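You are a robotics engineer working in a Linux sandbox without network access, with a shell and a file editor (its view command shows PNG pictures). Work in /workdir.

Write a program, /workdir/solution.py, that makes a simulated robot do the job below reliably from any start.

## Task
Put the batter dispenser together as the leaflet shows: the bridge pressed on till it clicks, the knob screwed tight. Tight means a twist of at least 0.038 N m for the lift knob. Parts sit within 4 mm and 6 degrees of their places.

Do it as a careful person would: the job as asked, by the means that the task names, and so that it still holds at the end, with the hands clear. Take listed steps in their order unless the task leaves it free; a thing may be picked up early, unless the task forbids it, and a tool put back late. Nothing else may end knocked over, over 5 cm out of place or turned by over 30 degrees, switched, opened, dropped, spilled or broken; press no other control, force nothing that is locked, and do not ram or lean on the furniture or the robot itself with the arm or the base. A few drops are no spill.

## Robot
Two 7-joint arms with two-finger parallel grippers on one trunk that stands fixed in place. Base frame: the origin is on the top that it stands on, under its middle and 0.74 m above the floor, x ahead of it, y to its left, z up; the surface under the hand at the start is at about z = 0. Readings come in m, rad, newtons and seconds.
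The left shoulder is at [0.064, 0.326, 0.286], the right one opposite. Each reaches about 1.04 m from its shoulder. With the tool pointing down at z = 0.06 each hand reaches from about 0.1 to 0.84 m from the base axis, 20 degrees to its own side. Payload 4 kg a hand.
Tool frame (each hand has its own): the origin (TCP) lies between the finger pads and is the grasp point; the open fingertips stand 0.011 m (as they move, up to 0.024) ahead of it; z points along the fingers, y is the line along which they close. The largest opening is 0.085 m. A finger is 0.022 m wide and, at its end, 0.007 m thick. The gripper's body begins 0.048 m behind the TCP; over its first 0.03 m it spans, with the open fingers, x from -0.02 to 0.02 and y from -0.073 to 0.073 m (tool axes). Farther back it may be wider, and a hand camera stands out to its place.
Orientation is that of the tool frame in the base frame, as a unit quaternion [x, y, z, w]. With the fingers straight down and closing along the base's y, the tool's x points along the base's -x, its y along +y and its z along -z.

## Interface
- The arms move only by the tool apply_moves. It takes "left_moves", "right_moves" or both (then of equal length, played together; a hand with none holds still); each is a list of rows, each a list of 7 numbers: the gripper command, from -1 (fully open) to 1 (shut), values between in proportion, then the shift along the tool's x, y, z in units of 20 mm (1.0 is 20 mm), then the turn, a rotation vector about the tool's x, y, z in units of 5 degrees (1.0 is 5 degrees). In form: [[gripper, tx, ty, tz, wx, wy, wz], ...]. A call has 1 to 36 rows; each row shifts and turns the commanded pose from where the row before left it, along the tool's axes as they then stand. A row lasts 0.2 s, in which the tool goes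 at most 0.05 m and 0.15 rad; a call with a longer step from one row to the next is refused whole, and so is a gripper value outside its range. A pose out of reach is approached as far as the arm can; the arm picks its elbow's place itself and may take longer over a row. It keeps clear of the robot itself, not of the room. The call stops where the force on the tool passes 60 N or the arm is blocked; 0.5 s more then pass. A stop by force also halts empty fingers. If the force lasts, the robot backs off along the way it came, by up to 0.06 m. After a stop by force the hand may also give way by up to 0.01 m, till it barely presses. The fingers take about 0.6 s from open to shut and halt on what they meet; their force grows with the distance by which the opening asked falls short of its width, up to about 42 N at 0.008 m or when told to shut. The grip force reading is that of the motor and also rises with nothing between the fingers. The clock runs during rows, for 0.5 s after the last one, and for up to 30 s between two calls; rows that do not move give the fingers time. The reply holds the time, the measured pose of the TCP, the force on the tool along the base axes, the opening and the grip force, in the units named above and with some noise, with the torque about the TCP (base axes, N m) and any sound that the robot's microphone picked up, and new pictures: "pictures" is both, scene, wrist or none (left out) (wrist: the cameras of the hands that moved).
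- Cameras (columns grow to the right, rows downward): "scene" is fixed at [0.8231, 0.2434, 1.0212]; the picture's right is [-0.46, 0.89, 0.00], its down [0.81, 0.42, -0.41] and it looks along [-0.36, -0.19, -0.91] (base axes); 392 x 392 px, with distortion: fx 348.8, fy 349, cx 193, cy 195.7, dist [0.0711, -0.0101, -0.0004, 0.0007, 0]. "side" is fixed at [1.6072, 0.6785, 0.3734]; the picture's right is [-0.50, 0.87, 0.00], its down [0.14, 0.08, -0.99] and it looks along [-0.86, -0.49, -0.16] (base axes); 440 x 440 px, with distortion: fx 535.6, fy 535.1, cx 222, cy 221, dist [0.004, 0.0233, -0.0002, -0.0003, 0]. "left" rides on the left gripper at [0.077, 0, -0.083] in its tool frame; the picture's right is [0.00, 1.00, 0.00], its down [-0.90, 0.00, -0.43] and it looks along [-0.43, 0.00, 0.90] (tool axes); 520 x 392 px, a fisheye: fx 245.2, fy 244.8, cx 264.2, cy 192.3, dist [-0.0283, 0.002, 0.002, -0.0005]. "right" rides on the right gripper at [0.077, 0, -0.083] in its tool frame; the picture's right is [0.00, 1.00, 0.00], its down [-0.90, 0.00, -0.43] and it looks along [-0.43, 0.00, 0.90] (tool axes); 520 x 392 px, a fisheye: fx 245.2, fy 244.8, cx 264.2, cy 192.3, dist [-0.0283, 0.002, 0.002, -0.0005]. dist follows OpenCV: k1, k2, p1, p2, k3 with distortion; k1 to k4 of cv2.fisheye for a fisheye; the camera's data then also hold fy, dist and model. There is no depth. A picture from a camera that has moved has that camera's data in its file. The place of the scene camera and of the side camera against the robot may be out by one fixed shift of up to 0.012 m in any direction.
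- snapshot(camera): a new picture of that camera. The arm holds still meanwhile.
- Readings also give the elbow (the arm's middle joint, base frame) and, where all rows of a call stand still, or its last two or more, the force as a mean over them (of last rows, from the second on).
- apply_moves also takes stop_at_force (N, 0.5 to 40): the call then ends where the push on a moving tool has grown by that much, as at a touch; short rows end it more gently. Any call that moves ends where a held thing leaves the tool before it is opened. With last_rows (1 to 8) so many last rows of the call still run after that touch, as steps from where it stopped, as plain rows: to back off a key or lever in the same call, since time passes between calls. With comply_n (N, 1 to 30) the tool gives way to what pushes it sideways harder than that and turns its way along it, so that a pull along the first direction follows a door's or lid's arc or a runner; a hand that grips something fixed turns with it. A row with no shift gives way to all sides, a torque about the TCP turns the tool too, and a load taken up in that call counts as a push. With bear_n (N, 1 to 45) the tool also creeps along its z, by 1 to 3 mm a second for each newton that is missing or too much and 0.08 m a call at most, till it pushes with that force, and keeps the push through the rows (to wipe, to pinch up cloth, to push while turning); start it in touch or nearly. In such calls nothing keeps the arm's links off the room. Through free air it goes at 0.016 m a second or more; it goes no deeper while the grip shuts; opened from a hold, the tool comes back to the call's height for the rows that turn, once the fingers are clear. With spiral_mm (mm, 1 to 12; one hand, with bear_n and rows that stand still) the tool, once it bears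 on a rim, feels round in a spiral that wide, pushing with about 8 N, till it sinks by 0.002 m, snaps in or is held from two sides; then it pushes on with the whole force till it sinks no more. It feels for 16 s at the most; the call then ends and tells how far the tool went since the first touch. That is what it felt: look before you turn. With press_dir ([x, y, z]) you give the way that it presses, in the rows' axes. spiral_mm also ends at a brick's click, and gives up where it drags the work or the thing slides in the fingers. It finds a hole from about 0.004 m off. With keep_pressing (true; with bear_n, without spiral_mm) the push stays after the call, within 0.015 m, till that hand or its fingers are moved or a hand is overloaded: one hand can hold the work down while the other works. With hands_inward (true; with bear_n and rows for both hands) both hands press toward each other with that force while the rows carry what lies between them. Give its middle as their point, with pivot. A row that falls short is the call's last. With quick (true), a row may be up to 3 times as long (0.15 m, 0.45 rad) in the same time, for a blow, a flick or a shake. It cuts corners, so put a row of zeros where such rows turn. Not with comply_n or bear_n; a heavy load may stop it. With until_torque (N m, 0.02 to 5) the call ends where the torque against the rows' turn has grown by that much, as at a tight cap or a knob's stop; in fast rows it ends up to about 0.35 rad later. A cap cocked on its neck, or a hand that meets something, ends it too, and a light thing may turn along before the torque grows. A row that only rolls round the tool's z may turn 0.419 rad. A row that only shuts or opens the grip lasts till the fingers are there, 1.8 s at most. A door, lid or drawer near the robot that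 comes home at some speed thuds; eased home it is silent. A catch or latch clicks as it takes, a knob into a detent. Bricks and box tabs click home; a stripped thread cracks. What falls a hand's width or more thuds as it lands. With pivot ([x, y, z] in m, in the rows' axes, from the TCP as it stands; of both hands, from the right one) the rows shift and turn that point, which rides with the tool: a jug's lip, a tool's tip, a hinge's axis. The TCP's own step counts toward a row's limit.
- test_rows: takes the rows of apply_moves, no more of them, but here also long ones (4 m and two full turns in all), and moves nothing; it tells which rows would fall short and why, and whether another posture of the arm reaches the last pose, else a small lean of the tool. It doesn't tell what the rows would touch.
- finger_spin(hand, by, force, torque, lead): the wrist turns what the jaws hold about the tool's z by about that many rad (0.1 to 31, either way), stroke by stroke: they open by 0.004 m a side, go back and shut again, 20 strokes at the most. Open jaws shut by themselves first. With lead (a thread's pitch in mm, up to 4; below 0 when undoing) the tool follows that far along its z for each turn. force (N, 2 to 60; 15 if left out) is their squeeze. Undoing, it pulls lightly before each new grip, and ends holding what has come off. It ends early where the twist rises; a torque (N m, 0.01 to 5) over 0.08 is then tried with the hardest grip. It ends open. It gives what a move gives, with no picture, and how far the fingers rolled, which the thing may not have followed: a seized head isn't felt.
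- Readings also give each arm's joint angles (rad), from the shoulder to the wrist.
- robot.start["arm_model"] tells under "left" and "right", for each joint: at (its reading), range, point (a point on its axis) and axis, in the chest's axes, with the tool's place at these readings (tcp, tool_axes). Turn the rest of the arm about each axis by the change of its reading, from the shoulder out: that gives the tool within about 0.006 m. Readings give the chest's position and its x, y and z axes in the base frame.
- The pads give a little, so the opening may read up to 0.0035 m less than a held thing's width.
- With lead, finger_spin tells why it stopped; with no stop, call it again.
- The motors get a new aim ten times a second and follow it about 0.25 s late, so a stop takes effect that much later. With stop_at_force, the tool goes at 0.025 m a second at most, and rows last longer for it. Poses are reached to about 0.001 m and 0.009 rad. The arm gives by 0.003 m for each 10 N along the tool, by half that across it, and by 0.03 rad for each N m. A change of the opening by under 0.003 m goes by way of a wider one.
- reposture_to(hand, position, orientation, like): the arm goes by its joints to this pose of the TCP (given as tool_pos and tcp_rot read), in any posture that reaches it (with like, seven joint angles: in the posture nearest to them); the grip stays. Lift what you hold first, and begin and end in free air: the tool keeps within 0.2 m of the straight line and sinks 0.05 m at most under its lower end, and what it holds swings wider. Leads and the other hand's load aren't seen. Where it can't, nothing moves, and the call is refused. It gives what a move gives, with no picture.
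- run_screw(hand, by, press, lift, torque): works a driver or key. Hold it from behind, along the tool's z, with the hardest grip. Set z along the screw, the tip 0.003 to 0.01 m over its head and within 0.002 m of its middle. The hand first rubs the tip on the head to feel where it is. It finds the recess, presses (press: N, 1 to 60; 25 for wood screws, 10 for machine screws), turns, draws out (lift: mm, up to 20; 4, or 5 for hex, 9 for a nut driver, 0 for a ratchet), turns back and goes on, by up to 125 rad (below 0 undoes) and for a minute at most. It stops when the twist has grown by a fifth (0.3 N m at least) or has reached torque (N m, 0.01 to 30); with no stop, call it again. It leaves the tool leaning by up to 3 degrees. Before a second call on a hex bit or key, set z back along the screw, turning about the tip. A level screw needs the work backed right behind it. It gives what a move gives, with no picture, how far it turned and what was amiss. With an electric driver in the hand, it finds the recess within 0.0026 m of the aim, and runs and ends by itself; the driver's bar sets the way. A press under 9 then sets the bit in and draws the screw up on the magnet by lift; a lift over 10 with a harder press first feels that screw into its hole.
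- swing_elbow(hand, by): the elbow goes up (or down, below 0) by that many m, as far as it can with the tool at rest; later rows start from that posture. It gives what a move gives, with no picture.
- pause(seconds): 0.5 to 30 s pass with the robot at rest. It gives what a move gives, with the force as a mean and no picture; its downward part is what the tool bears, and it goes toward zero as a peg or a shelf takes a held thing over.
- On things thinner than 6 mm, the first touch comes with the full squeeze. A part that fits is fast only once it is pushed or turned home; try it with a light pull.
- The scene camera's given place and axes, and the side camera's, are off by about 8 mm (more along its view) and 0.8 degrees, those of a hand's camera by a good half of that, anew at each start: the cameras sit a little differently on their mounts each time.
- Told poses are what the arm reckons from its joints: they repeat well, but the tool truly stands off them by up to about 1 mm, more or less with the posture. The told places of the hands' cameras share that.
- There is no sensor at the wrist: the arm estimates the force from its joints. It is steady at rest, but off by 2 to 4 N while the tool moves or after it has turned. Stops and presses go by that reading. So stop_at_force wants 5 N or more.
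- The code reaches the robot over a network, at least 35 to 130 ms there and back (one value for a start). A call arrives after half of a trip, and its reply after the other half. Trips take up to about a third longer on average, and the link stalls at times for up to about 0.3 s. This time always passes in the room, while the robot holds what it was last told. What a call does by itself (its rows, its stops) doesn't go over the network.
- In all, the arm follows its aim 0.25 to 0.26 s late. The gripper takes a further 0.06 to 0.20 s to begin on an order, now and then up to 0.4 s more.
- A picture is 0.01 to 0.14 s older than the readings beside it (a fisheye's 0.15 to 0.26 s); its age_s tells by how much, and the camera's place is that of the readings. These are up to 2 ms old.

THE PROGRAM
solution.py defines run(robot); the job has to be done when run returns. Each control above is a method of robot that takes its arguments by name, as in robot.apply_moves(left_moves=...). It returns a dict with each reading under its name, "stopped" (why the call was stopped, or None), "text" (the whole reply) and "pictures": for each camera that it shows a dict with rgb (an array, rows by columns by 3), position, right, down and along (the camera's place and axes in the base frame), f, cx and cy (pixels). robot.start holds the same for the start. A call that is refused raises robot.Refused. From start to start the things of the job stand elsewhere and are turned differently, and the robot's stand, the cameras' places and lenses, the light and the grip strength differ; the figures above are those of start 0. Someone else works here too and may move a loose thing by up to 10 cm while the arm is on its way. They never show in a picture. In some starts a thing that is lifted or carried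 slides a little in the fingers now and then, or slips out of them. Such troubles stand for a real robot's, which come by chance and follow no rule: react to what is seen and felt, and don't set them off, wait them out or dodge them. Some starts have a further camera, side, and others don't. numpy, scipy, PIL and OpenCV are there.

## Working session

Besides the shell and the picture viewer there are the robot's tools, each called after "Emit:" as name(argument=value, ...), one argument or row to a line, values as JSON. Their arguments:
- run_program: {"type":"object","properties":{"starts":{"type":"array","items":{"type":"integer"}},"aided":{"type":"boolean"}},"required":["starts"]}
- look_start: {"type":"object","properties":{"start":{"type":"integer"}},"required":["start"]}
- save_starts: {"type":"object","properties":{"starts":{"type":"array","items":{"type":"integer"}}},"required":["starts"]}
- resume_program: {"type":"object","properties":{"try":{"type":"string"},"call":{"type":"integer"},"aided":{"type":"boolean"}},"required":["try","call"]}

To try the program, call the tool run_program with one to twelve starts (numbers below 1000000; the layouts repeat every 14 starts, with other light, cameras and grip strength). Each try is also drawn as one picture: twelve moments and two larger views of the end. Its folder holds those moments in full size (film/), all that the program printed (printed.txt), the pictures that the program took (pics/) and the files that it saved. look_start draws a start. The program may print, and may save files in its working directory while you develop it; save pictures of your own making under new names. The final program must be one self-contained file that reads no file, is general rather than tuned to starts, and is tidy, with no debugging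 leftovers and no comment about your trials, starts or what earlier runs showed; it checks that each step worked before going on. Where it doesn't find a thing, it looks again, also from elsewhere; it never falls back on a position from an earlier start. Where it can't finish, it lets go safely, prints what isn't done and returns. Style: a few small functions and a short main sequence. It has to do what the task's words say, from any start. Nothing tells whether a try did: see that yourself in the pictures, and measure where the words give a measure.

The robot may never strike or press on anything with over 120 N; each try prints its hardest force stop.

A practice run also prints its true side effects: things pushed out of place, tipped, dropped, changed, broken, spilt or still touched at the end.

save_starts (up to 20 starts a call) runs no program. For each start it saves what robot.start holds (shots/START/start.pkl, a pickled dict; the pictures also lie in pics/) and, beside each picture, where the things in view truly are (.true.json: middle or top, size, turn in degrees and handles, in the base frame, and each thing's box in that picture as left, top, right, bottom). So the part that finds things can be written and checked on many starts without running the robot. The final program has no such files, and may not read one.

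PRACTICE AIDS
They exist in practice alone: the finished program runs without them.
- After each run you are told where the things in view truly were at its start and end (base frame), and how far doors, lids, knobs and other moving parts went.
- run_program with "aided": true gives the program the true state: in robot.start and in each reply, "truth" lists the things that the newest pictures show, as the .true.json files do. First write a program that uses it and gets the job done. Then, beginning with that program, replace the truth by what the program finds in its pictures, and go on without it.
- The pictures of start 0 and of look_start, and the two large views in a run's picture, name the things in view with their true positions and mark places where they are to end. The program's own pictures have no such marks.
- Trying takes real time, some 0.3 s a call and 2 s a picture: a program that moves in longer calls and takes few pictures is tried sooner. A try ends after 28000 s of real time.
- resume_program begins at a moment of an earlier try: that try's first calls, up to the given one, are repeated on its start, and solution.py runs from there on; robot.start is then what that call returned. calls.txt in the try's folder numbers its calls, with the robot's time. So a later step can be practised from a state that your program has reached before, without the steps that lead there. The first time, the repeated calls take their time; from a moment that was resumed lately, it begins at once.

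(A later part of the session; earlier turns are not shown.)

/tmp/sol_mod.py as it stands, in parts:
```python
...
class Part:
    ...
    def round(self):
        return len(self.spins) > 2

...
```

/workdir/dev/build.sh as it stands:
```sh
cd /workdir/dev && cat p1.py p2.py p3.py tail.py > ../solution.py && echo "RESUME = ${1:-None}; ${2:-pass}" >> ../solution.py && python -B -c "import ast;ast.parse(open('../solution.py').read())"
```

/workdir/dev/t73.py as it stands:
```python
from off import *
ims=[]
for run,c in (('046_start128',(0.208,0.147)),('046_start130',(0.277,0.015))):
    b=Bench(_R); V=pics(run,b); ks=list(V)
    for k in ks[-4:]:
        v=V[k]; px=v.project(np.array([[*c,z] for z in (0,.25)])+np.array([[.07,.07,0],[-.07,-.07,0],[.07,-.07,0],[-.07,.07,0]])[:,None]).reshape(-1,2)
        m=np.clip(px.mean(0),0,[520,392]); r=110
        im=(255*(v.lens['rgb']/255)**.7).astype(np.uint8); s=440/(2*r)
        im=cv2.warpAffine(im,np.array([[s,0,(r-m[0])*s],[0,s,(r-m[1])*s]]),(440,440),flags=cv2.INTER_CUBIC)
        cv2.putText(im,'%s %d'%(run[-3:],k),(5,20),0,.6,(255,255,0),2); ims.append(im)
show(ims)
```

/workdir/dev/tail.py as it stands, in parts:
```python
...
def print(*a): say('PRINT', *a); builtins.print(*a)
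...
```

View /tmp/m1.png

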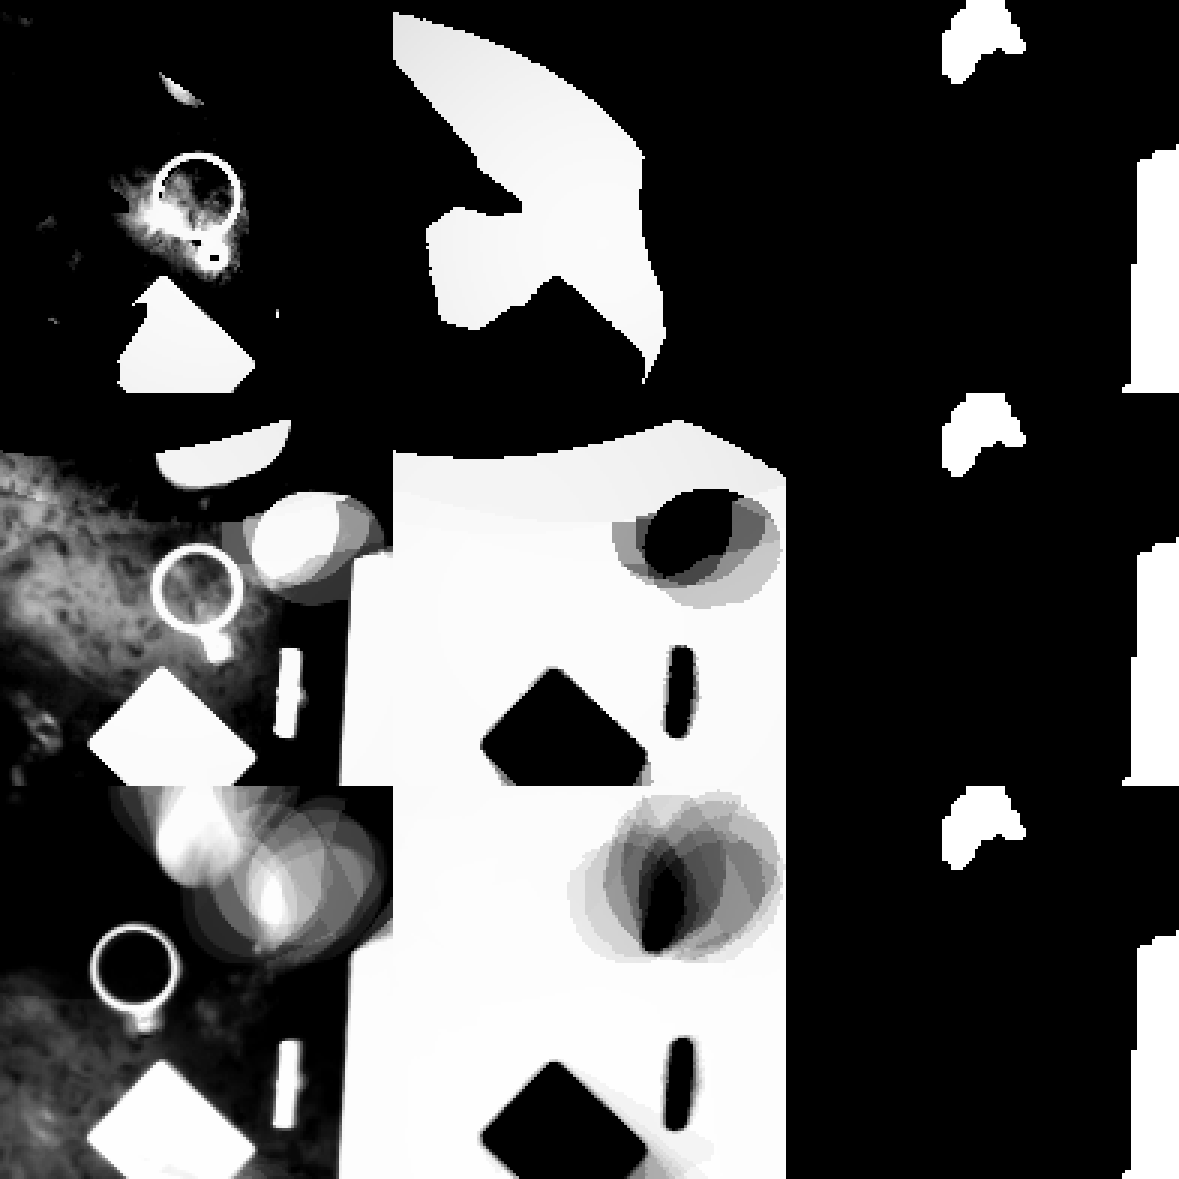

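```bash
cd /workdir/dev; sed -i 's/^from off import \*/from off import *\nfrom off import _R/' t73.py; python t73.py && echo ok
```

```text
ok
```

View /tmp/m1.png

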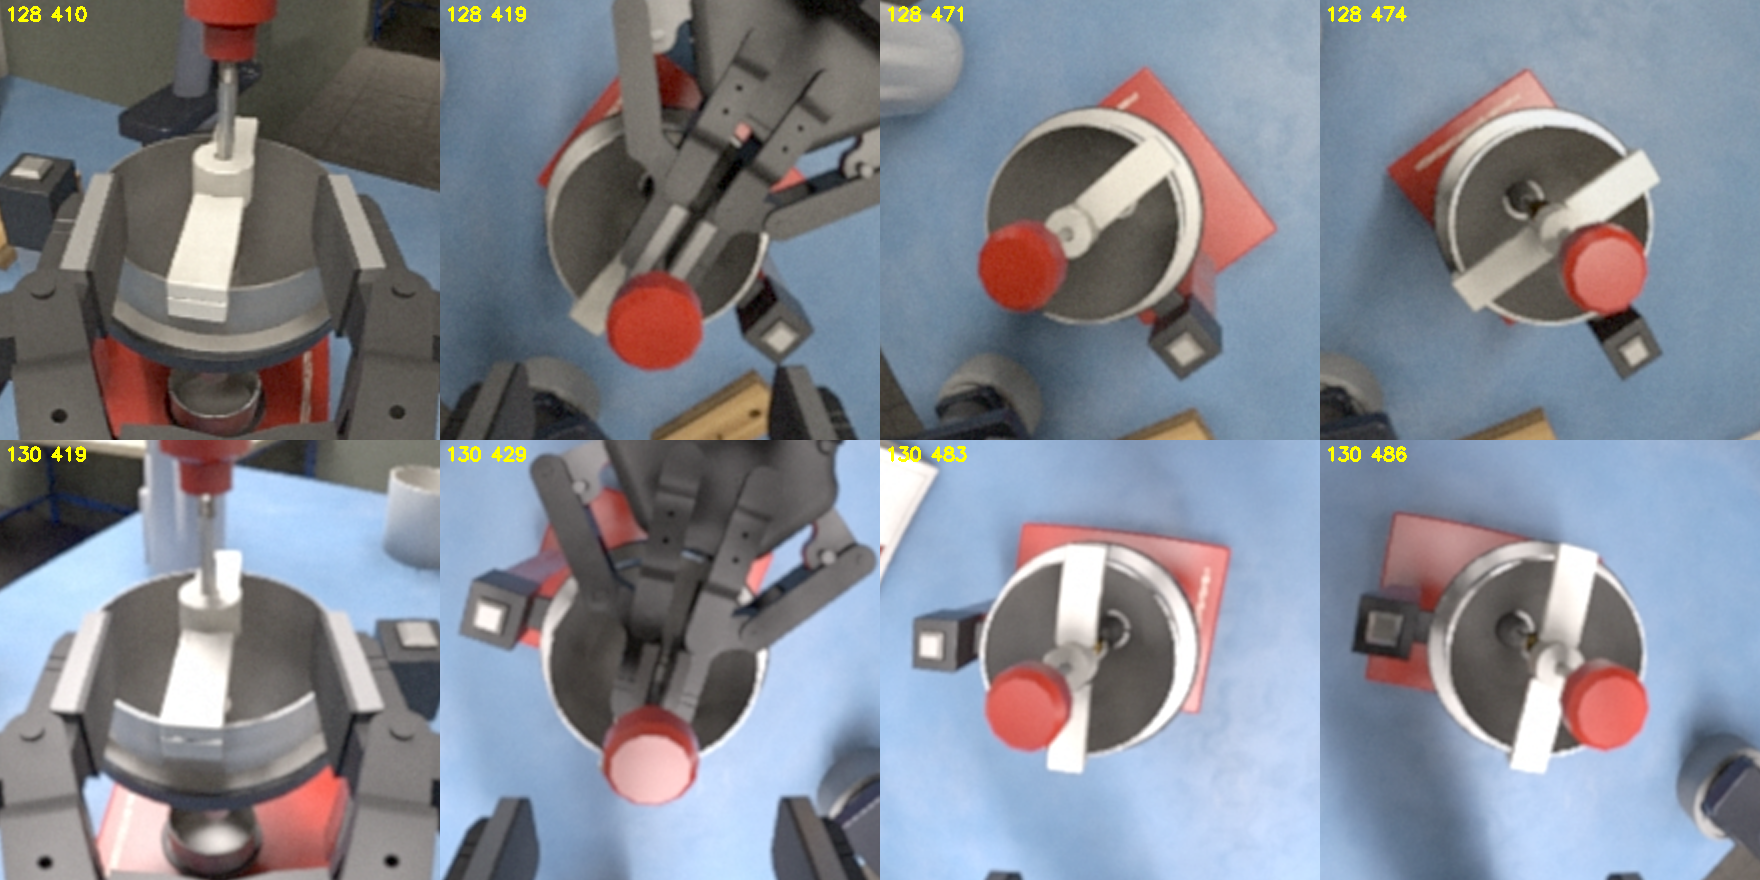

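```bash
cd /workdir; python - <<'E'
import numpy as np
# end truth copied from the reply of batch 046: stand xy,yaw | hoop yaw | cup | hopper | rod | spring | bridge xy,yaw | knob
D={126:((.475,.078,-98),-98,(.461,.08),(.461,.08),(.46,.08),(.461,.081),(.459,.08,83),(.458,.08)),
127:((.263,.077,-84),-84,(.248,.077),(.248,.075),(.247,.075),(.246,.076),(.246,.075,-84),(.245,.075)),
128:((.213,.133,-159),-159,(.208,.146),(.208,.147),(.208,.148),None,(.208,.148,22),(.207,.149)),
129:((.548,-.087,-80),-80,(.534,-.09),(.533,-.089),(.532,-.089),(.532,-.09),(.532,-.09,-80),(.531,-.089)),
130:((.289,.02,-66),-66,None,(.277,.015),(.276,.014),(.276,.014),(.276,.015,-65),(.275,.014)),
131:((.225,.053,-124),-124,(.212,.06),(.213,.06),(.212,.06),(.213,.06),(.212,.061,57),(.211,.061)),
132:((.231,.011,78),78,(.246,.009),(.246,.008),(.247,.008),(.246,.008),(.247,.007,-101),(.248,.007)),
133:((.177,.027,86),86,(.191,.027),(.19,.025),(.191,.026),(.192,.026),(.191,.025,-95),(.192,.026)),
134:((.246,.008,-55),-55,(.234,-.001),(.235,0),(.234,0),(.234,.001),(.234,0,124),(.233,-.001)),
135:((.172,-.011,-94),-94,(.157,-.01),(.157,-.01),(.156,-.01),(.154,-.009),(.155,-.01,86),(.154,-.01)),
136:((.441,-.079,118),118,(.454,-.072),(.454,-.072),(.455,-.072),(.456,-.071),(.455,-.072,-63),(.456,-.071)),
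137:((.504,.098,-3),-3,(.503,.084),(.504,.083),(.505,.082),(.505,.082),(.504,.082,178),(.504,.081))}
for k,(s,hy,*P) in D.items():
    a=np.radians(s[2]); ax=np.array(s[:2])-.015*np.array([-np.sin(a),np.cos(a)])
    print(k,'mm off axis',[None if p is None else round(1e3*float(np.hypot(*(p[:2]-ax))),1) for p in P],'bridge deg',(P[4][2]-s[2]+90)%180-90,'hoop deg',hy-s[2])
E
for s in 113 117 123; do grep -E "finger_spin|^spun" runs/044_start$s/dev.txt | tail -4 | cut -c1-260; echo; done
```

```text
126 mm off axis [0.9, 0.9, 0.2, 1.2, 1.1, 2.1] bridge deg 1 hoop deg 0
127 mm off axis [1.6, 0.4, 1.2, 2.2, 2.1, 3.1] bridge deg 0 hoop deg 0
128 mm off axis [1.1, 0.4, 1.1, None, 1.1, 2.1] bridge deg 1 hoop deg 0
129 mm off axis [0.9, 0.6, 1.4, 1.3, 1.3, 2.3] bridge deg 0 hoop deg 0
130 mm off axis [None, 2.0, 0.7, 0.7, 1.3, 0.3] bridge deg 1 hoop deg 0
131 mm off axis [1.5, 1.5, 1.5, 1.5, 0.7, 1.6] bridge deg 1 hoop deg 0
132 mm off axis [1.2, 0.3, 1.3, 0.3, 1.6, 2.5] bridge deg 1 hoop deg 0
133 mm off axis [1.4, 2.2, 1.0, 0.1, 1.4, 0.1] bridge deg -1 hoop deg 0
134 mm off axis [0.5, 1.4, 0.7, 1.6, 0.7, 0.8] bridge deg -1 hoop deg 0
135 mm off axis [0.1, 0.1, 1.0, 3.2, 2.0, 3.0] bridge deg 0 hoop deg 0
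136 mm off axis [0.2, 0.2, 0.8, 2.0, 0.8, 2.0] bridge deg -1 hoop deg 0
137 mm off axis [1.0, 0.8, 2.1, 2.1, 1.3, 2.2] bridge deg 1 hoop deg 0
spun knob #463 1125s r [0.2463 0.0747 0.2609] F [-0.9 -0.8  0.1] M -0.250 w 0.0439 0.0 true [0.246, 0.075, 0.239] [0.225, 0.253] -91.0 1
   #466 1144s finger_spin spun knob fingers rolled: 0.035 | strokes: 2 | stopped: the twist at the wrist rose to the torque asked for
spun knob #466 1144s r [0.2458 0.0744 0.261 ] F [ 0.   0.6 -1.4] M -0.090 w 0.0445 0.1 true [0.246, 0.075, 0.239] [0.224, 0.253] -103.0 1
END #487 1187s cpu 222 real 1627 {'cpu': 222, 'apply_moves ': 384, 'apply_moves  n': 164, 'reposture_to ': 206, 'reposture_to  n': 61, 'pause ': 60, 'pause  n': 74, 'snapshot ': 82, 'snapshot  n': 74, 'apply_moves stop_at_force': 331, 'apply_moves stop_at_forc

spun knob #799 1750s r [0.2093 0.0622 0.2626] F [ 1.1  0.9 -0.9] M -0.050 w 0.0445 0.1 true [0.209, 0.062, 0.239] [0.225, 0.253] 177.0 1
   #802 1769s finger_spin spun knob fingers rolled: 0.035 | strokes: 2 | stopped: the twist at the wrist rose to the torque asked for
spun knob #802 1769s r [0.2088 0.0617 0.2628] F [ 1.6  1.1 -1.1] M -0.170 w 0.0445 0.1 true [0.209, 0.061, 0.239] [0.224, 0.253] 164.0 1
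END #824 1811s cpu 377 real 2135 {'cpu': 377, 'apply_moves ': 462, 'apply_moves  n': 269, 'reposture_to ': 303, 'reposture_to  n': 109, 'pause ': 96, 'pause  n': 123, 'snapshot ': 138, 'snapshot  n': 123, 'apply_moves stop_at_force': 509, 'apply_moves stop_at_

spun knob #541 1282s r [0.5016 0.0831 0.26  ] F [ 0.  -1.2 -0.5] M -0.110 w 0.044 0.1 true [0.502, 0.084, 0.239] [0.225, 0.253] -135.0 1
   #544 1302s finger_spin spun knob fingers rolled: 0.035 | strokes: 2 | stopped: the twist at the wrist rose to the torque asked for
spun knob #544 1302s r [0.502  0.0829 0.2603] F [ 0.2 -1.  -0.1] M -0.220 w 0.044 0.0 true [0.502, 0.083, 0.239] [0.224, 0.253] -145.0 1
END #564 1340s cpu 245 real 1738 {'cpu': 245, 'apply_moves ': 363, 'apply_moves  n': 182, 'reposture_to ': 235, 'reposture_to  n': 66, 'pause ': 76, 'pause  n': 81, 'snapshot ': 94, 'snapshot  n': 81, 'apply_moves stop_at_force': 462, 'apply_moves stop_at_forc
```

```bash
cd /workdir; cmp solution.py dev/final_v2.py && cmp solution.py runs/046_start126/solution.py && echo same
```

```text
same
```

Emit:
run_program(
  starts=[138,139,140,141,142,143,144,145,146,147,148,149],
)

```text
start 138: the program ran to its end; ended at 1057 s after 439 calls; force stops 0; side effects: none; picture: runs/047_start138/film.png
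truly, at the start (base frame, m): dispenser stand middle [0.22, 0.225, 0.089], turned -93.0 degrees; drip cup middle [0.495, -0.122, 0.015], turned -38.0 degrees; hoop bracket middle [0.69, 0.136, 0.017], turned -147.0 degrees; batter hopper middle [0.733, -0.126, 0.06], turned 7.0 degrees; valve rod middle [0.314, -0.055, 0.096], turned 152.0 degrees; valve spring middle [0.277, -0.035, 0.045], turned 152.0 degrees; guide bridge middle [0.445, 0.051, 0.014], turned -155.0 degrees; lift knob middle [0.24, -0.016, 0.04], turned 152.0 degrees; parts block middle [0.277, -0.035, 0.023], turned 152.0 degrees; leaflet middle [0.51, -0.305, 0.133], turned -179.0 degrees
truly, at the end (base frame, m): dispenser stand middle [0.22, 0.225, 0.089], turned -93.0 degrees; drip cup middle [0.206, 0.226, 0.027], turned 53.0 degrees; hoop bracket middle [0.222, 0.225, 0.156], turned -93.0 degrees; batter hopper middle [0.204, 0.226, 0.113], turned 67.0 degrees; valve rod middle [0.203, 0.226, 0.145], turned 164.0 degrees; valve spring middle [0.203, 0.225, 0.153], turned 169.0 degrees; guide bridge middle [0.203, 0.226, 0.177], turned -93.0 degrees; lift knob middle [0.202, 0.226, 0.239], turned 151.0 degrees

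start 139: the program ran to its end; ended at 1011 s after 431 calls; force stops 0; side effects: none; picture: runs/047_start139/film.png
truly, at the start (base frame, m): dispenser stand middle [0.474, 0.011, 0.089], turned 136.0 degrees; drip cup middle [0.297, 0.132, 0.015], turned -70.0 degrees; hoop bracket middle [0.693, 0.056, 0.017], turned 100.0 degrees; batter hopper middle [0.74, -0.109, 0.06], turned -27.0 degrees; valve rod middle [0.308, -0.03, 0.096], turned -173.0 degrees; valve spring middle [0.266, -0.035, 0.045], turned -173.0 degrees; guide bridge middle [0.552, -0.142, 0.014], turned -5.0 degrees; lift knob middle [0.225, -0.04, 0.04], turned -173.0 degrees; leaflet middle [0.514, -0.319, 0.133], turned 177.0 degrees; parts block middle [0.266, -0.035, 0.023], turned -173.0 degrees
truly, at the end (base frame, m): dispenser stand middle [0.474, 0.011, 0.089], turned 136.0 degrees; drip cup middle [0.484, 0.022, 0.027], turned -128.0 degrees; hoop bracket middle [0.472, 0.009, 0.156], turned 136.0 degrees; batter hopper middle [0.484, 0.022, 0.113], turned 6.0 degrees; valve rod middle [0.485, 0.023, 0.145], turned -175.0 degrees; valve spring middle [0.484, 0.023, 0.153], turned 169.0 degrees; guide bridge middle [0.485, 0.023, 0.177], turned -44.0 degrees; lift knob middle [0.486, 0.024, 0.239], turned 174.0 degrees

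start 140: the program ran to its end; ended at 1038 s after 441 calls; force stops 0; side effects: none; picture: runs/047_start140/film.png
truly, at the start (base frame, m): dispenser stand middle [0.475, 0.078, 0.089], turned -98.0 degrees; drip cup middle [0.422, -0.071, 0.015], turned -139.0 degrees; hoop bracket middle [0.682, 0.133, 0.017], turned -9.0 degrees; batter hopper middle [0.869, -0.015, 0.069], turned -171.0 degrees; valve rod middle [0.223, -0.084, 0.096], turned -175.0 degrees; valve spring middle [0.181, -0.088, 0.045], turned -175.0 degrees; guide bridge middle [0.292, 0.152, 0.014], turned -169.0 degrees; lift knob middle [0.139, -0.091, 0.04], turned -175.0 degrees; leaflet middle [0.608, -0.313, 0.133], turned -179.0 degrees; parts block middle [0.181, -0.088, 0.023], turned -175.0 degrees
truly, at the end (base frame, m): dispenser stand middle [0.475, 0.078, 0.089], turned -98.0 degrees; drip cup middle [0.461, 0.08, 0.027], turned -40.0 degrees; hoop bracket middle [0.478, 0.078, 0.156], turned -98.0 degrees; batter hopper middle [0.461, 0.079, 0.113], turned -131.0 degrees; valve rod middle [0.46, 0.079, 0.145], turned -135.0 degrees; valve spring middle [0.46, 0.079, 0.153], turned -118.0 degrees; guide bridge middle [0.46, 0.079, 0.177], turned 82.0 degrees; lift knob middle [0.459, 0.079, 0.239], turned -115.0 degrees

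start 141: the program ran to its end; ended at 1110 s after 459 calls; force stops 0; side effects: none; picture: runs/047_start141/film.png
truly, at the start (base frame, m): dispenser stand middle [0.263, 0.077, 0.089], turned -84.0 degrees; drip cup middle [0.401, 0.022, 0.015], turned 10.0 degrees; hoop bracket middle [0.222, 0.264, 0.017], turned -72.0 degrees; batter hopper middle [0.255, 0.456, 0.069], turned -105.0 degrees; valve rod middle [0.268, -0.212, 0.096], turned -114.0 degrees; valve spring middle [0.251, -0.25, 0.045], turned -114.0 degrees; guide bridge middle [0.117, 0.02, 0.014], turned -61.0 degrees; lift knob middle [0.234, -0.289, 0.04], turned -114.0 degrees; leaflet middle [0.587, 0.073, 0.133], turned -88.0 degrees; draining pot middle [0.255, 0.456, 0.052], turned -105.0 degrees; parts block middle [0.251, -0.25, 0.023], turned -114.0 degrees
truly, at the end (base frame, m): dispenser stand middle [0.263, 0.077, 0.089], turned -84.0 degrees; drip cup middle [0.248, 0.076, 0.027], turned 46.0 degrees; hoop bracket middle [0.265, 0.078, 0.156], turned -84.0 degrees; batter hopper middle [0.249, 0.075, 0.113], turned 174.0 degrees; valve rod middle [0.248, 0.075, 0.145], turned -107.0 degrees; valve spring middle [0.248, 0.076, 0.153], turned -87.0 degrees; guide bridge middle [0.247, 0.075, 0.177], turned -83.0 degrees; lift knob middle [0.246, 0.075, 0.239], turned -96.0 degrees

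start 142: the program ran to its end; ended at 1086 s after 428 calls; force stops 0; side effects: none; picture: runs/047_start142/film.png
truly, at the start (base frame, m): dispenser stand middle [0.213, 0.133, 0.089], turned -159.0 degrees; drip cup middle [0.396, 0.11, 0.015], turned -114.0 degrees; hoop bracket middle [0.44, -0.066, 0.017], turned -65.0 degrees; batter hopper middle [0.829, -0.073, 0.069], turned -153.0 degrees; valve rod middle [0.174, -0.097, 0.096], turned -170.0 degrees; valve spring middle [0.133, -0.105, 0.045], turned -170.0 degrees; guide bridge middle [0.551, 0.132, 0.014], turned 51.0 degrees; lift knob middle [0.091, -0.112, 0.04], turned -170.0 degrees; leaflet middle [0.597, -0.281, 0.133], turned -177.0 degrees; parts block middle [0.133, -0.105, 0.023], turned -170.0 degrees
truly, at the end (base frame, m): dispenser stand middle [0.213, 0.133, 0.089], turned -159.0 degrees; drip cup middle [0.208, 0.147, 0.027], turned -93.0 degrees; hoop bracket middle [0.214, 0.131, 0.156], turned -159.0 degrees; batter hopper middle [0.207, 0.147, 0.113], turned -69.0 degrees; valve rod middle [0.206, 0.148, 0.145], turned -164.0 degrees; valve spring middle [0.205, 0.149, 0.153], turned 179.0 degrees; guide bridge middle [0.206, 0.148, 0.177], turned 21.0 degrees; lift knob middle [0.206, 0.15, 0.239], turned -161.0 degrees

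start 143: the program ran to its end; ended at 1062 s after 439 calls; force stops 0; side effects: none; picture: runs/047_start143/film.png
truly, at the start (base frame, m): dispenser stand middle [0.548, -0.087, 0.089], turned -80.0 degrees; drip cup middle [0.1, 0.101, 0.015], turned -130.0 degrees; hoop bracket middle [0.498, 0.202, 0.017], turned -161.0 degrees; batter hopper middle [0.836, 0.065, 0.069], turned -163.0 degrees; valve rod middle [0.324, -0.095, 0.096], turned -166.0 degrees; valve spring middle [0.283, -0.105, 0.045], turned -166.0 degrees; guide bridge middle [0.375, 0.014, 0.014], turned -114.0 degrees; lift knob middle [0.242, -0.115, 0.04], turned -166.0 degrees; leaflet middle [0.433, -0.321, 0.133], turned 179.0 degrees; parts block middle [0.283, -0.105, 0.023], turned -166.0 degrees; draining pot middle [0.836, 0.065, 0.052], turned -163.0 degrees
truly, at the end (base frame, m): dispenser stand middle [0.548, -0.087, 0.089], turned -80.0 degrees; drip cup middle [0.534, -0.09, 0.027], turned 105.0 degrees; hoop bracket middle [0.55, -0.087, 0.156], turned -80.0 degrees; batter hopper middle [0.534, -0.09, 0.113], turned 177.0 degrees; valve rod middle [0.534, -0.091, 0.145], turned 161.0 degrees; valve spring middle [0.534, -0.091, 0.153], turned 172.0 degrees; guide bridge middle [0.533, -0.091, 0.177], turned -82.0 degrees; lift knob middle [0.532, -0.091, 0.239], turned 166.0 degrees

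start 144: the program ran to its end; ended at 1119 s after 470 calls; force stops 0; side effects: none; picture: runs/047_start144/film.png
truly, at the start (base frame, m): dispenser stand middle [0.289, 0.02, 0.089], turned -66.0 degrees; drip cup middle [0.141, -0.178, 0.015], turned -8.0 degrees; hoop bracket middle [0.343, 0.283, 0.017], turned 95.0 degrees; batter hopper middle [0.317, 0.512, 0.069], turned -68.0 degrees; valve rod middle [0.356, -0.239, 0.096], turned -60.0 degrees; valve spring middle [0.377, -0.276, 0.045], turned -60.0 degrees; guide bridge middle [0.431, -0.08, 0.014], turned -94.0 degrees; lift knob middle [0.398, -0.312, 0.04], turned -60.0 degrees; leaflet middle [0.61, 0.187, 0.133], turned -94.0 degrees; parts block middle [0.377, -0.276, 0.023], turned -60.0 degrees; draining pot middle [0.317, 0.512, 0.052], turned -68.0 degrees
truly, at the end (base frame, m): dispenser stand middle [0.289, 0.02, 0.089], turned -66.0 degrees; drip cup middle [0.275, 0.015, 0.027], turned -44.0 degrees; hoop bracket middle [0.291, 0.021, 0.156], turned -66.0 degrees; batter hopper middle [0.275, 0.014, 0.113], turned -169.0 degrees; valve rod middle [0.274, 0.014, 0.145], turned -45.0 degrees; valve spring middle [0.275, 0.014, 0.153], turned -32.0 degrees; guide bridge middle [0.274, 0.014, 0.177], turned -68.0 degrees; lift knob middle [0.273, 0.013, 0.239], turned 4.0 degrees
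Trying again: the hoop slipped out.

start 145: the program ran to its end; ended at 1088 s after 435 calls; force stops 0; side effects: none; picture: runs/047_start145/film.png
truly, at the start (base frame, m): dispenser stand middle [0.225, 0.053, 0.089], turned -124.0 degrees; drip cup middle [0.172, -0.103, 0.015], turned 148.0 degrees; hoop bracket middle [0.271, 0.291, 0.017], turned -75.0 degrees; batter hopper middle [0.379, 0.492, 0.069], turned -63.0 degrees; valve rod middle [0.338, -0.162, 0.096], turned -90.0 degrees; valve spring middle [0.338, -0.204, 0.045], turned -90.0 degrees; guide bridge middle [0.476, -0.263, 0.014], turned -8.0 degrees; lift knob middle [0.337, -0.246, 0.04], turned -90.0 degrees; leaflet middle [0.521, 0.053, 0.133], turned -90.0 degrees; parts block middle [0.338, -0.204, 0.023], turned -90.0 degrees; draining pot middle [0.379, 0.492, 0.052], turned -63.0 degrees
truly, at the end (base frame, m): dispenser stand middle [0.226, 0.052, 0.089], turned -124.0 degrees; drip cup middle [0.212, 0.06, 0.027], turned -50.0 degrees; hoop bracket middle [0.228, 0.051, 0.156], turned -124.0 degrees; batter hopper middle [0.214, 0.06, 0.113], turned -157.0 degrees; valve rod middle [0.214, 0.06, 0.145], turned -79.0 degrees; valve spring middle [0.214, 0.061, 0.153], turned -93.0 degrees; guide bridge middle [0.214, 0.061, 0.177], turned 57.0 degrees; lift knob middle [0.212, 0.061, 0.239], turned -90.0 degrees

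start 146: the program ran to its end; ended at 306 s after 128 calls; force stops 0; side effects: none; picture: runs/047_start146/film.png
truly, at the start (base frame, m): dispenser stand middle [0.231, 0.011, 0.089], turned 78.0 degrees; drip cup middle [0.391, -0.237, 0.015], turned 91.0 degrees; hoop bracket middle [0.285, 0.221, 0.017], turned 54.0 degrees; batter hopper middle [0.264, 0.411, 0.069], turned -104.0 degrees; valve rod middle [0.289, -0.224, 0.096], turned -103.0 degrees; valve spring middle [0.28, -0.265, 0.045], turned -103.0 degrees; guide bridge middle [0.255, -0.127, 0.014], turned -150.0 degrees; lift knob middle [0.27, -0.306, 0.04], turned -103.0 degrees; leaflet middle [0.501, 0.025, 0.133], turned -90.0 degrees; parts block middle [0.28, -0.265, 0.023], turned -103.0 degrees; draining pot middle [0.264, 0.411, 0.052], turned -104.0 degrees
truly, at the end (base frame, m): dispenser stand middle [0.231, 0.011, 0.089], turned 78.0 degrees; drip cup middle [0.391, -0.237, 0.025], turned 96.0 degrees; hoop bracket middle [0.285, 0.221, 0.017], turned 54.0 degrees; batter hopper middle [0.264, 0.411, 0.069], turned -104.0 degrees; valve rod middle [0.289, -0.224, 0.096], turned -103.0 degrees; valve spring middle [0.28, -0.265, 0.045], turned -103.0 degrees; guide bridge middle [0.255, -0.127, 0.014], turned -150.0 degrees; lift knob middle [0.27, -0.306, 0.04], turned -103.0 degrees
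Trying again: the cup slipped out.
Trying again: the right arm met something.
Trying again: the right arm met something.
Trying again: the right arm met something.
Trying again: the right arm met something.
Trying again: the right arm met something.
Trying again: the right arm met something.
Trying again: the right arm met something.
Trying again: the right arm met something.
Trying again: the right arm met something.
Not done: too many tries failed. Not mounted: cup, hoop, hopper, rod, spring, bridge, knob.

start 147: the program ran to its end; ended at 1069 s after 443 calls; force stops 0; side effects: none; picture: runs/047_start147/film.png
truly, at the start (base frame, m): dispenser stand middle [0.177, 0.027, 0.089], turned 86.0 degrees; drip cup middle [0.354, 0.062, 0.015], turned -29.0 degrees; hoop bracket middle [0.264, 0.251, 0.017], turned 31.0 degrees; batter hopper middle [0.196, 0.507, 0.069], turned -74.0 degrees; valve rod middle [0.316, -0.207, 0.096], turned -57.0 degrees; valve spring middle [0.339, -0.242, 0.045], turned -57.0 degrees; guide bridge middle [0.2, -0.146, 0.014], turned -114.0 degrees; lift knob middle [0.362, -0.277, 0.04], turned -57.0 degrees; leaflet middle [0.568, 0.158, 0.133], turned -91.0 degrees; parts block middle [0.339, -0.242, 0.023], turned -57.0 degrees
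truly, at the end (base frame, m): dispenser stand middle [0.177, 0.027, 0.089], turned 86.0 degrees; drip cup middle [0.191, 0.025, 0.027], turned -33.0 degrees; hoop bracket middle [0.174, 0.027, 0.156], turned 86.0 degrees; batter hopper middle [0.192, 0.025, 0.113], turned 159.0 degrees; valve rod middle [0.193, 0.026, 0.145], turned -64.0 degrees; valve spring middle [0.193, 0.025, 0.153], turned -50.0 degrees; guide bridge middle [0.193, 0.025, 0.177], turned -96.0 degrees; lift knob middle [0.194, 0.025, 0.239], turned -64.0 degrees

start 148: the program ran to its end; ended at 1101 s after 463 calls; force stops 0; side effects: none; picture: runs/047_start148/film.png
truly, at the start (base frame, m): dispenser stand middle [0.246, 0.008, 0.089], turned -55.0 degrees; drip cup middle [0.438, -0.301, 0.015], turned 43.0 degrees; hoop bracket middle [0.356, 0.288, 0.017], turned 66.0 degrees; batter hopper middle [0.424, 0.46, 0.069], turned -92.0 degrees; valve rod middle [0.289, -0.18, 0.096], turned -61.0 degrees; valve spring middle [0.31, -0.216, 0.045], turned -61.0 degrees; guide bridge middle [0.423, 0.116, 0.014], turned 89.0 degrees; lift knob middle [0.331, -0.253, 0.04], turned -61.0 degrees; draining pot middle [0.424, 0.46, 0.052], turned -92.0 degrees; leaflet middle [0.584, -0.017, 0.133], turned -93.0 degrees; parts block middle [0.31, -0.217, 0.023], turned -61.0 degrees
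truly, at the end (base frame, m): dispenser stand middle [0.246, 0.008, 0.089], turned -55.0 degrees; drip cup middle [0.234, -0.001, 0.027], turned -147.0 degrees; hoop bracket middle [0.248, 0.01, 0.156], turned -55.0 degrees; batter hopper middle [0.234, -0.001, 0.113], turned -178.0 degrees; valve rod middle [0.233, -0.001, 0.145], turned -64.0 degrees; valve spring middle [0.234, -0.001, 0.153], turned -69.0 degrees; guide bridge middle [0.233, -0.001, 0.177], turned 124.0 degrees; lift knob middle [0.232, -0.002, 0.239], turned -43.0 degrees

start 149: the program ran to its end; ended at 1049 s after 431 calls; force stops 0; side effects: none; picture: runs/047_start149/film.png
truly, at the start (base frame, m): dispenser stand middle [0.172, -0.012, 0.089], turned -94.0 degrees; drip cup middle [0.126, -0.142, 0.015], turned -26.0 degrees; hoop bracket middle [0.024, 0.195, 0.017], turned -91.0 degrees; batter hopper middle [0.299, 0.218, 0.06], turned -15.0 degrees; valve rod middle [0.167, -0.337, 0.096], turned -71.0 degrees; valve spring middle [0.181, -0.377, 0.045], turned -71.0 degrees; guide bridge middle [0.294, -0.172, 0.014], turned 101.0 degrees; lift knob middle [0.195, -0.417, 0.04], turned -71.0 degrees; leaflet middle [0.482, -0.084, 0.133], turned -95.0 degrees
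truly, at the end (base frame, m): dispenser stand middle [0.172, -0.012, 0.089], turned -94.0 degrees; drip cup middle [0.157, -0.011, 0.027], turned -89.0 degrees; hoop bracket middle [0.175, -0.011, 0.156], turned -94.0 degrees; batter hopper middle [0.157, -0.011, 0.113], turned -6.0 degrees; valve rod middle [0.156, -0.011, 0.145], turned -59.0 degrees; valve spring middle [0.156, -0.011, 0.153], turned -47.0 degrees; guide bridge middle [0.156, -0.011, 0.177], turned 86.0 degrees; lift knob middle [0.155, -0.011, 0.239], turned -68.0 degrees
```

```bash
cd /workdir/runs/047_start146; sed -n '55,130p' calls.txt; ls pics | grep png | tail -12
```

```text
55 155.7 s pause
56 155.8 s snapshot
57 156.7 s apply_moves
58 160.8 s reposture_to
59 164.8 s reposture_to
60 194.6 s apply_moves
61 197.7 s reposture_to
62 205.9 s apply_moves
63 206.7 s apply_moves
64 207.8 s pause
65 207.8 s snapshot
66 210.5 s apply_moves
67 211.6 s pause
68 211.7 s snapshot
69 212.8 s apply_moves
70 215.6 s apply_moves
71 216.3 s apply_moves
72 217.1 s apply_moves
73 218.8 s apply_moves
74 219.8 s apply_moves
75 220.8 s apply_moves
76 225.5 s apply_moves
77 226.7 s apply_moves
78 228.7 s apply_moves
79 229.8 s apply_moves
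80 232.9 s reposture_to
81 233.7 s apply_moves
82 238.4 s reposture_to
83 239.2 s apply_moves
84 240.2 s pause
85 240.3 s snapshot
86 242.3 s apply_moves
87 243.4 s pause
88 243.5 s snapshot
89 245.3 s apply_moves
90 246.3 s pause
91 246.4 s snapshot
92 248.8 s apply_moves
93 249.9 s pause
94 250.0 s snapshot
95 256.8 s apply_moves
96 259.4 s reposture_to
97 262.7 s apply_moves
98 263.5 s apply_moves
99 265.5 s apply_moves
100 266.7 s apply_moves
101 267.6 s reposture_to
102 269.7 s apply_moves
103 270.5 s apply_moves
104 271.6 s apply_moves
105 272.3 s apply_moves
106 274.1 s apply_moves
107 275.3 s apply_moves
108 276.4 s reposture_to
109 279.6 s apply_moves
110 280.3 s apply_moves
111 282.6 s apply_moves
112 283.9 s apply_moves
113 286.9 s reposture_to
114 291.1 s apply_moves
115 291.9 s apply_moves
116 293.1 s apply_moves
117 294.0 s apply_moves
118 295.2 s apply_moves
119 296.5 s reposture_to
120 297.3 s apply_moves
121 298.4 s apply_moves
122 299.1 s apply_moves
123 300.1 s apply_moves
124 300.9 s apply_moves
125 301.9 s apply_moves
126 302.7 s apply_moves
127 303.7 s apply_moves
128 306.2 s reposture_to
051_left.png
055_left.png
064_right.png
068_right.png
071_right.png
075_right.png
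087_left.png
090_left.png
109_right.png
113_right.png
116_right.png
119_right.png
```

View /workdir/runs/047_start146/film.png

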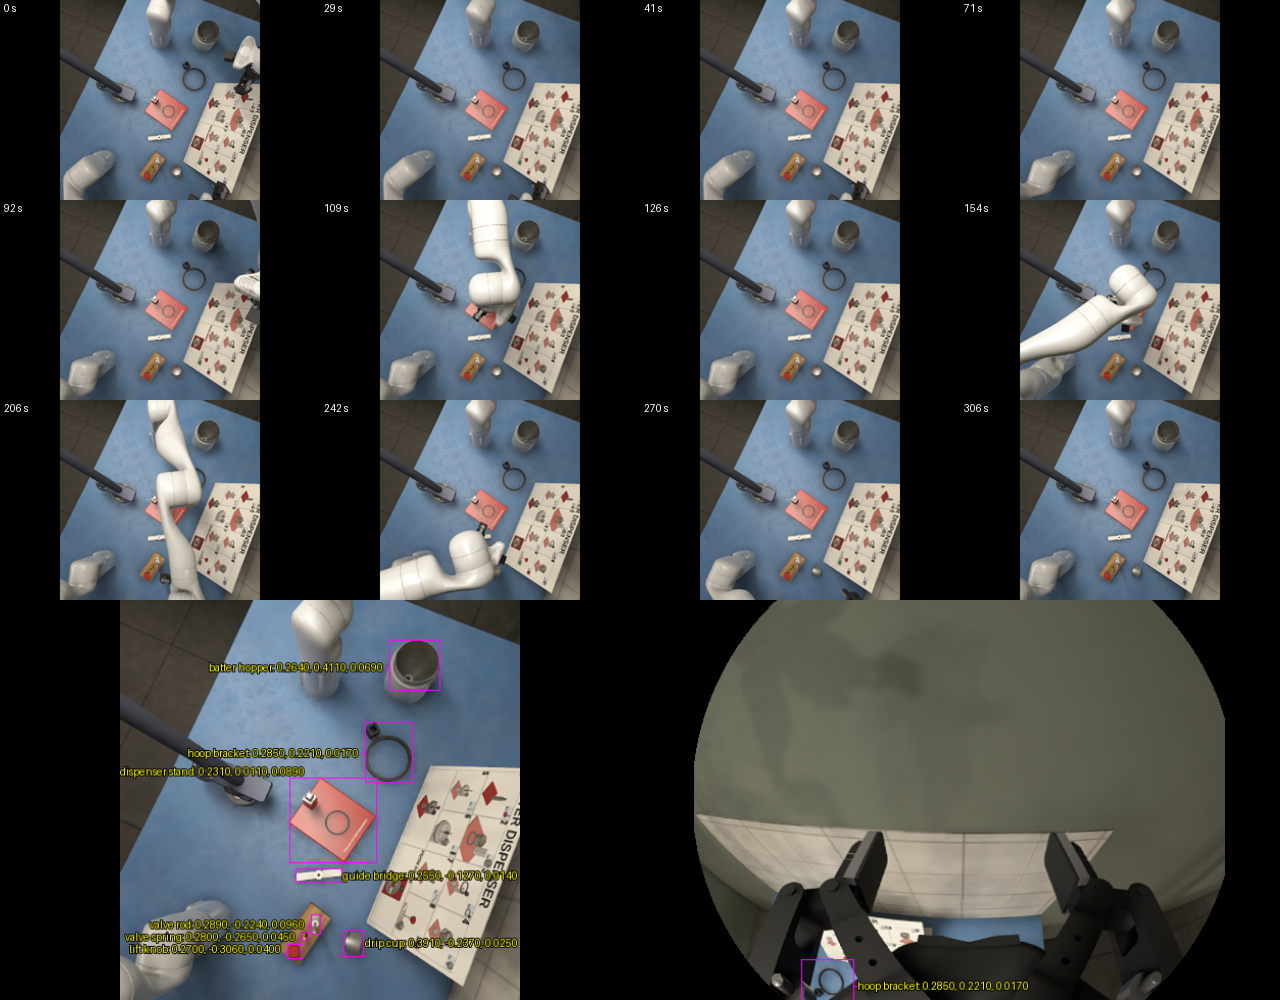

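```bash
cd /workdir; cat > solution.py <<'E'
def run(robot):
    print(robot.start["text"])
    robot.snapshot(camera="right")
    robot.snapshot(camera="scene")
    try:
        robot.snapshot(camera="side")
    except robot.Refused as e:
        print(e)
E
```

```text
(no output)
```

Emit:
resume_program(
  try="047_start146",
  call=96,
)

```text
start 146: the program ran to its end; ended at 260 s after 3 calls; force stops 0; side effects: none; picture: runs/048_start146/film.png
truly, at the start (base frame, m): dispenser stand middle [0.231, 0.011, 0.089], turned 78.0 degrees; drip cup middle [0.391, -0.237, 0.015], turned 91.0 degrees; hoop bracket middle [0.285, 0.221, 0.017], turned 54.0 degrees; batter hopper middle [0.264, 0.411, 0.069], turned -104.0 degrees; valve rod middle [0.289, -0.224, 0.096], turned -103.0 degrees; valve spring middle [0.28, -0.265, 0.045], turned -103.0 degrees; guide bridge middle [0.255, -0.127, 0.014], turned -150.0 degrees; lift knob middle [0.27, -0.306, 0.04], turned -103.0 degrees; leaflet middle [0.501, 0.025, 0.133], turned -90.0 degrees; parts block middle [0.28, -0.265, 0.023], turned -103.0 degrees; draining pot middle [0.264, 0.411, 0.052], turned -104.0 degrees
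truly, at the end (base frame, m): dispenser stand middle [0.231, 0.011, 0.089], turned 78.0 degrees; drip cup middle [0.391, -0.237, 0.025], turned 96.0 degrees; hoop bracket middle [0.285, 0.221, 0.017], turned 54.0 degrees; batter hopper middle [0.264, 0.411, 0.069], turned -104.0 degrees; valve rod middle [0.289, -0.224, 0.096], turned -103.0 degrees; valve spring middle [0.28, -0.265, 0.045], turned -103.0 degrees; guide bridge middle [0.255, -0.127, 0.014], turned -150.0 degrees; lift knob middle [0.27, -0.306, 0.04], turned -103.0 degrees; parts block middle [0.28, -0.265, 0.023], turned -103.0 degrees; leaflet middle [0.501, 0.025, 0.133], turned -90.0 degrees
t: 259.4
left_tool_pos: [0.4402, 0.3001, 0.8799]
left_tcp_rot: [0.825, -0.002, 0.565, 0.001]
left_force: [2.3, -2.4, 1.7]
left_wrist_torque: [-0.06, 0.54, 0.3]
left_grip_width: 0.0199
left_grasp_force: 0.1
left_joint angles: [0.302, -0.079, 0.007, 0.499, 0.272, 1.536, -0.117]
left_elbow: [0.0301, 0.3451, 0.7052]
right_tool_pos: [0.4596, -0.2567, 0.3204]
right_tcp_rot: [0.961, 0.078, -0.244, -0.11]
right_force: [0.4, 0.0, -1.9]
right_wrist_torque: [-0.01, 0.39, 0.08]
right_grip_width: 0.0851
right_grasp_force: 0.0
right_joint angles: [0.03, 0.604, -0.005, 1.115, -0.201, 1.925, 0.103]
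right_elbow: [0.2991, -0.3281, 0.6321]
chest position: [-0.0001, 0.0002, 0.2858]
chest axes: [[1.0, 0.0, 0.0], [0.0, 1.0, 0.0], [0.0, 0.0, 1.0]]
```

```bash
cd /workdir; cp dev/final_v2.py solution.py; cat runs/048_start146/printed.txt; ls runs/048_start146/pics
```

```text
t: 259.4
left_tool_pos: [0.4402, 0.3001, 0.8799]
left_tcp_rot: [0.825, -0.002, 0.565, 0.001]
left_force: [2.3, -2.4, 1.7]
left_wrist_torque: [-0.06, 0.54, 0.3]
left_grip_width: 0.0199
left_grasp_force: 0.1
left_joint angles: [0.302, -0.079, 0.007, 0.499, 0.272, 1.536, -0.117]
left_elbow: [0.0301, 0.3451, 0.7052]
right_tool_pos: [0.4596, -0.2567, 0.3204]
right_tcp_rot: [0.961, 0.078, -0.244, -0.11]
right_force: [0.4, 0.0, -1.9]
right_wrist_torque: [-0.01, 0.39, 0.08]
right_grip_width: 0.0851
right_grasp_force: 0.0
right_joint angles: [0.03, 0.604, -0.005, 1.115, -0.201, 1.925, 0.103]
right_elbow: [0.2991, -0.3281, 0.6321]
chest position: [-0.0001, 0.0002, 0.2858]
chest axes: [[1.0, 0.0, 0.0], [0.0, 1.0, 0.0], [0.0, 0.0, 1.0]]
124_right.json
124_right.png
125_scene.json
125_scene.png
126_side.json
126_side.png
```

```bash
cd /workdir/dev; sh build.sh None "STOP='hoop'"
```

```text
(no output)
```

Emit:
run_program(
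  starts=[146],
  aided=true,
)

```text
start 146: the program ran to its end; ended at 343 s after 137 calls; force stops 0; side effects: none; picture: runs/049_start146/film.png
truly, at the start (base frame, m): dispenser stand middle [0.231, 0.011, 0.089], turned 78.0 degrees; drip cup middle [0.391, -0.237, 0.015], turned 91.0 degrees; hoop bracket middle [0.285, 0.221, 0.017], turned 54.0 degrees; batter hopper middle [0.264, 0.411, 0.069], turned -104.0 degrees; valve rod middle [0.289, -0.224, 0.096], turned -103.0 degrees; valve spring middle [0.28, -0.265, 0.045], turned -103.0 degrees; guide bridge middle [0.255, -0.127, 0.014], turned -150.0 degrees; lift knob middle [0.27, -0.306, 0.04], turned -103.0 degrees; leaflet middle [0.501, 0.025, 0.133], turned -90.0 degrees; parts block middle [0.28, -0.265, 0.023], turned -103.0 degrees; draining pot middle [0.264, 0.411, 0.052], turned -104.0 degrees
truly, at the end (base frame, m): dispenser stand middle [0.231, 0.011, 0.089], turned 78.0 degrees; drip cup middle [0.247, 0.008, 0.027], turned 139.0 degrees; hoop bracket middle [0.285, 0.221, 0.017], turned 54.0 degrees; batter hopper middle [0.264, 0.411, 0.069], turned -104.0 degrees; valve rod middle [0.289, -0.224, 0.096], turned -103.0 degrees; valve spring middle [0.28, -0.265, 0.045], turned -103.0 degrees; guide bridge middle [0.255, -0.127, 0.014], turned -150.0 degrees; lift knob middle [0.27, -0.306, 0.04], turned -103.0 degrees; leaflet middle [0.501, 0.025, 0.133], turned -90.0 degrees; parts block middle [0.28, -0.265, 0.023], turned -103.0 degrees
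Trying again: the cup slipped out.
solution.py:969: RuntimeWarning: divide by zero encountered in scalar divide
  note("hollow %s" % np.round([bright / dark for dark, bright in shades], 2), CUP, T, 0)
```

```bash
cd /workdir; cp dev/final_v2.py solution.py; grep -v "^   truth" runs/049_start146/dev.txt | cut -c1-330 | sed -n '8,60p'
```

```text
== note_clutter from call 59
== cup from call 59

plan cup left cost 3.1 tilt 0

plan cup left cost 3.1 tilt 0
locate cup #65 v16 0.84 err(-1.2 -1.5 0.0) tilt 0.0/0
locate cup #68 v17 0.79 err(-1.1 -1.5 0.0) tilt 0.0/0
gripped cup #73 212s l [ 0.3902 -0.2378  0.0325] F [-0.3 -1.7 -1.2] M 0.000 w 0.0496 42.2 true [0.39, -0.237, 0.015] [0.0, 0.03] 91.0 0
low way cup #75 214s l [ 0.3901 -0.2378  0.092 ] F [ 0.3 -0.8 -0.9] M 0.050 w 0.0496 41.6 true [0.39, -0.237, 0.075] [0.06, 0.09] 91.0 0 off [ 161.1  -75.2 -175. ]
   #77 225s apply_moves low way cup heard: thud | stopped in row 2 (left hand): the held thing left the tool; the commanded pose is now the measured one
PRINT Trying again: the cup slipped out.
last cup #94 v21 0.00 err(-81.4 67.2 236.0) tilt 0.3/0
far cup #94 v21 0.88 err(-1.7 -1.9 0.0) tilt 180.0/0
near cup #94 v21 0.88 err(-1.8 -1.2 0.2) tilt 177.2/0
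hollow [ inf 2.43 3.08 2.87] cup #94 v21 0.00 err(-1.7 -1.9 0.0) tilt 180.0/0

plan cup right cost 3.8 tilt 0

plan cup right cost 1.7 tilt 0
locate cup #100 v22 0.83 err(-0.5 -0.7 0.0) tilt 0.0/0
locate cup #103 v23 0.73 err(0.0 -0.1 0.0) tilt 0.0/0
gripped cup #108 280s r [ 0.4342 -0.2819  0.0319] F [ 0.1 -0.1  0.2] M -0.020 w 0.0496 41.5 true [0.434, -0.282, 0.015] [0.0, 0.03] 62.0 0
low way cup #110 282s r [ 0.4335 -0.2819  0.0924] F [-0.8  2.3  0.9] M -0.090 w 0.0496 41.5 true [0.433, -0.282, 0.075] [0.06, 0.09] 62.0 0 off [ 178.   -89.3 -174.6]
in hand cup #124 v25 0.84 err(-0.6 -0.5 -0.0) tilt 0.2/1 d [-1.3  0.4 -0. ] [-0.2 -0.5  0. ]
locate stand #124 v25 0.96 err(-0.5 -0.9 0.0 -0.1d) tilt 0.0/0
   #126 328s apply_moves locate stand stopped in row 24 (right hand): the force on the tool changed by as much as was asked; the commanded pose now lies on the row's line, as far along as the tool got
down cup #126 328s r [0.2469 0.008  0.0441] F [-1.1 -0.9  1.6] M 0.010 w 0.0496 41.0 true [0.247, 0.008, 0.027] [0.012, 0.042] 139.0 0 off [0.9 0.  0.1]
seat cup #137 v27 0.81 err(-1.8 -1.7 -2.3) tilt 0.3/0
== hoop from call 137
Traceback (most recent call last):
  File "solution.py", line 1611, in run
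    try: resume(SPY[0], *RESUME) if RESUME else _run(SPY[0])
                                                ~~~~^^^^^^^^
  File "solution.py", line 1504, in run
    persevere(bench, mount, part)
    ~~~~~~~~~^^^^^^^^^^^^^^^^^^^^
  File "solution.py", line 1587, in persevere
    if name == STOP: raise SystemError('dev stop')
                     ^^^^^^^^^^^^^^^^^^^^^^^^^^^^^
SystemError: dev stop

{'stand': ([0.231, 0.011, 0.089], [0.0, 0.178], 78.0, 0), 'cup': ([0.247, 0.008, 0.027], [0.012, 0.042], 139.0, 0), 'hoop': ([0.285, 0.221, 0.017], [0.0, 0.034], 54.0, 0), 'hopper': ([0.264, 0.411, 0.069], [0.009, 0.129], -104.0, 0), 'rod': ([0.289, -0.224, 0.096], [0.008, 0.184], -103.0, 0), 'spring': ([0.28, -0.265, 0.045], [0
END #137 343s cpu 35 real 308 {'cpu': 35, 'reposture_to ': 85, 'reposture_to  n': 30, 'pause ': 23, 'pause  n': 28, 'snapshot ': 25, 'snapshot  n': 28, 'apply_moves ': 46, 'apply_moves  n': 30, 'apply_moves stop_at_force': 94, 'apply_moves stop_at_force n': 21}
```

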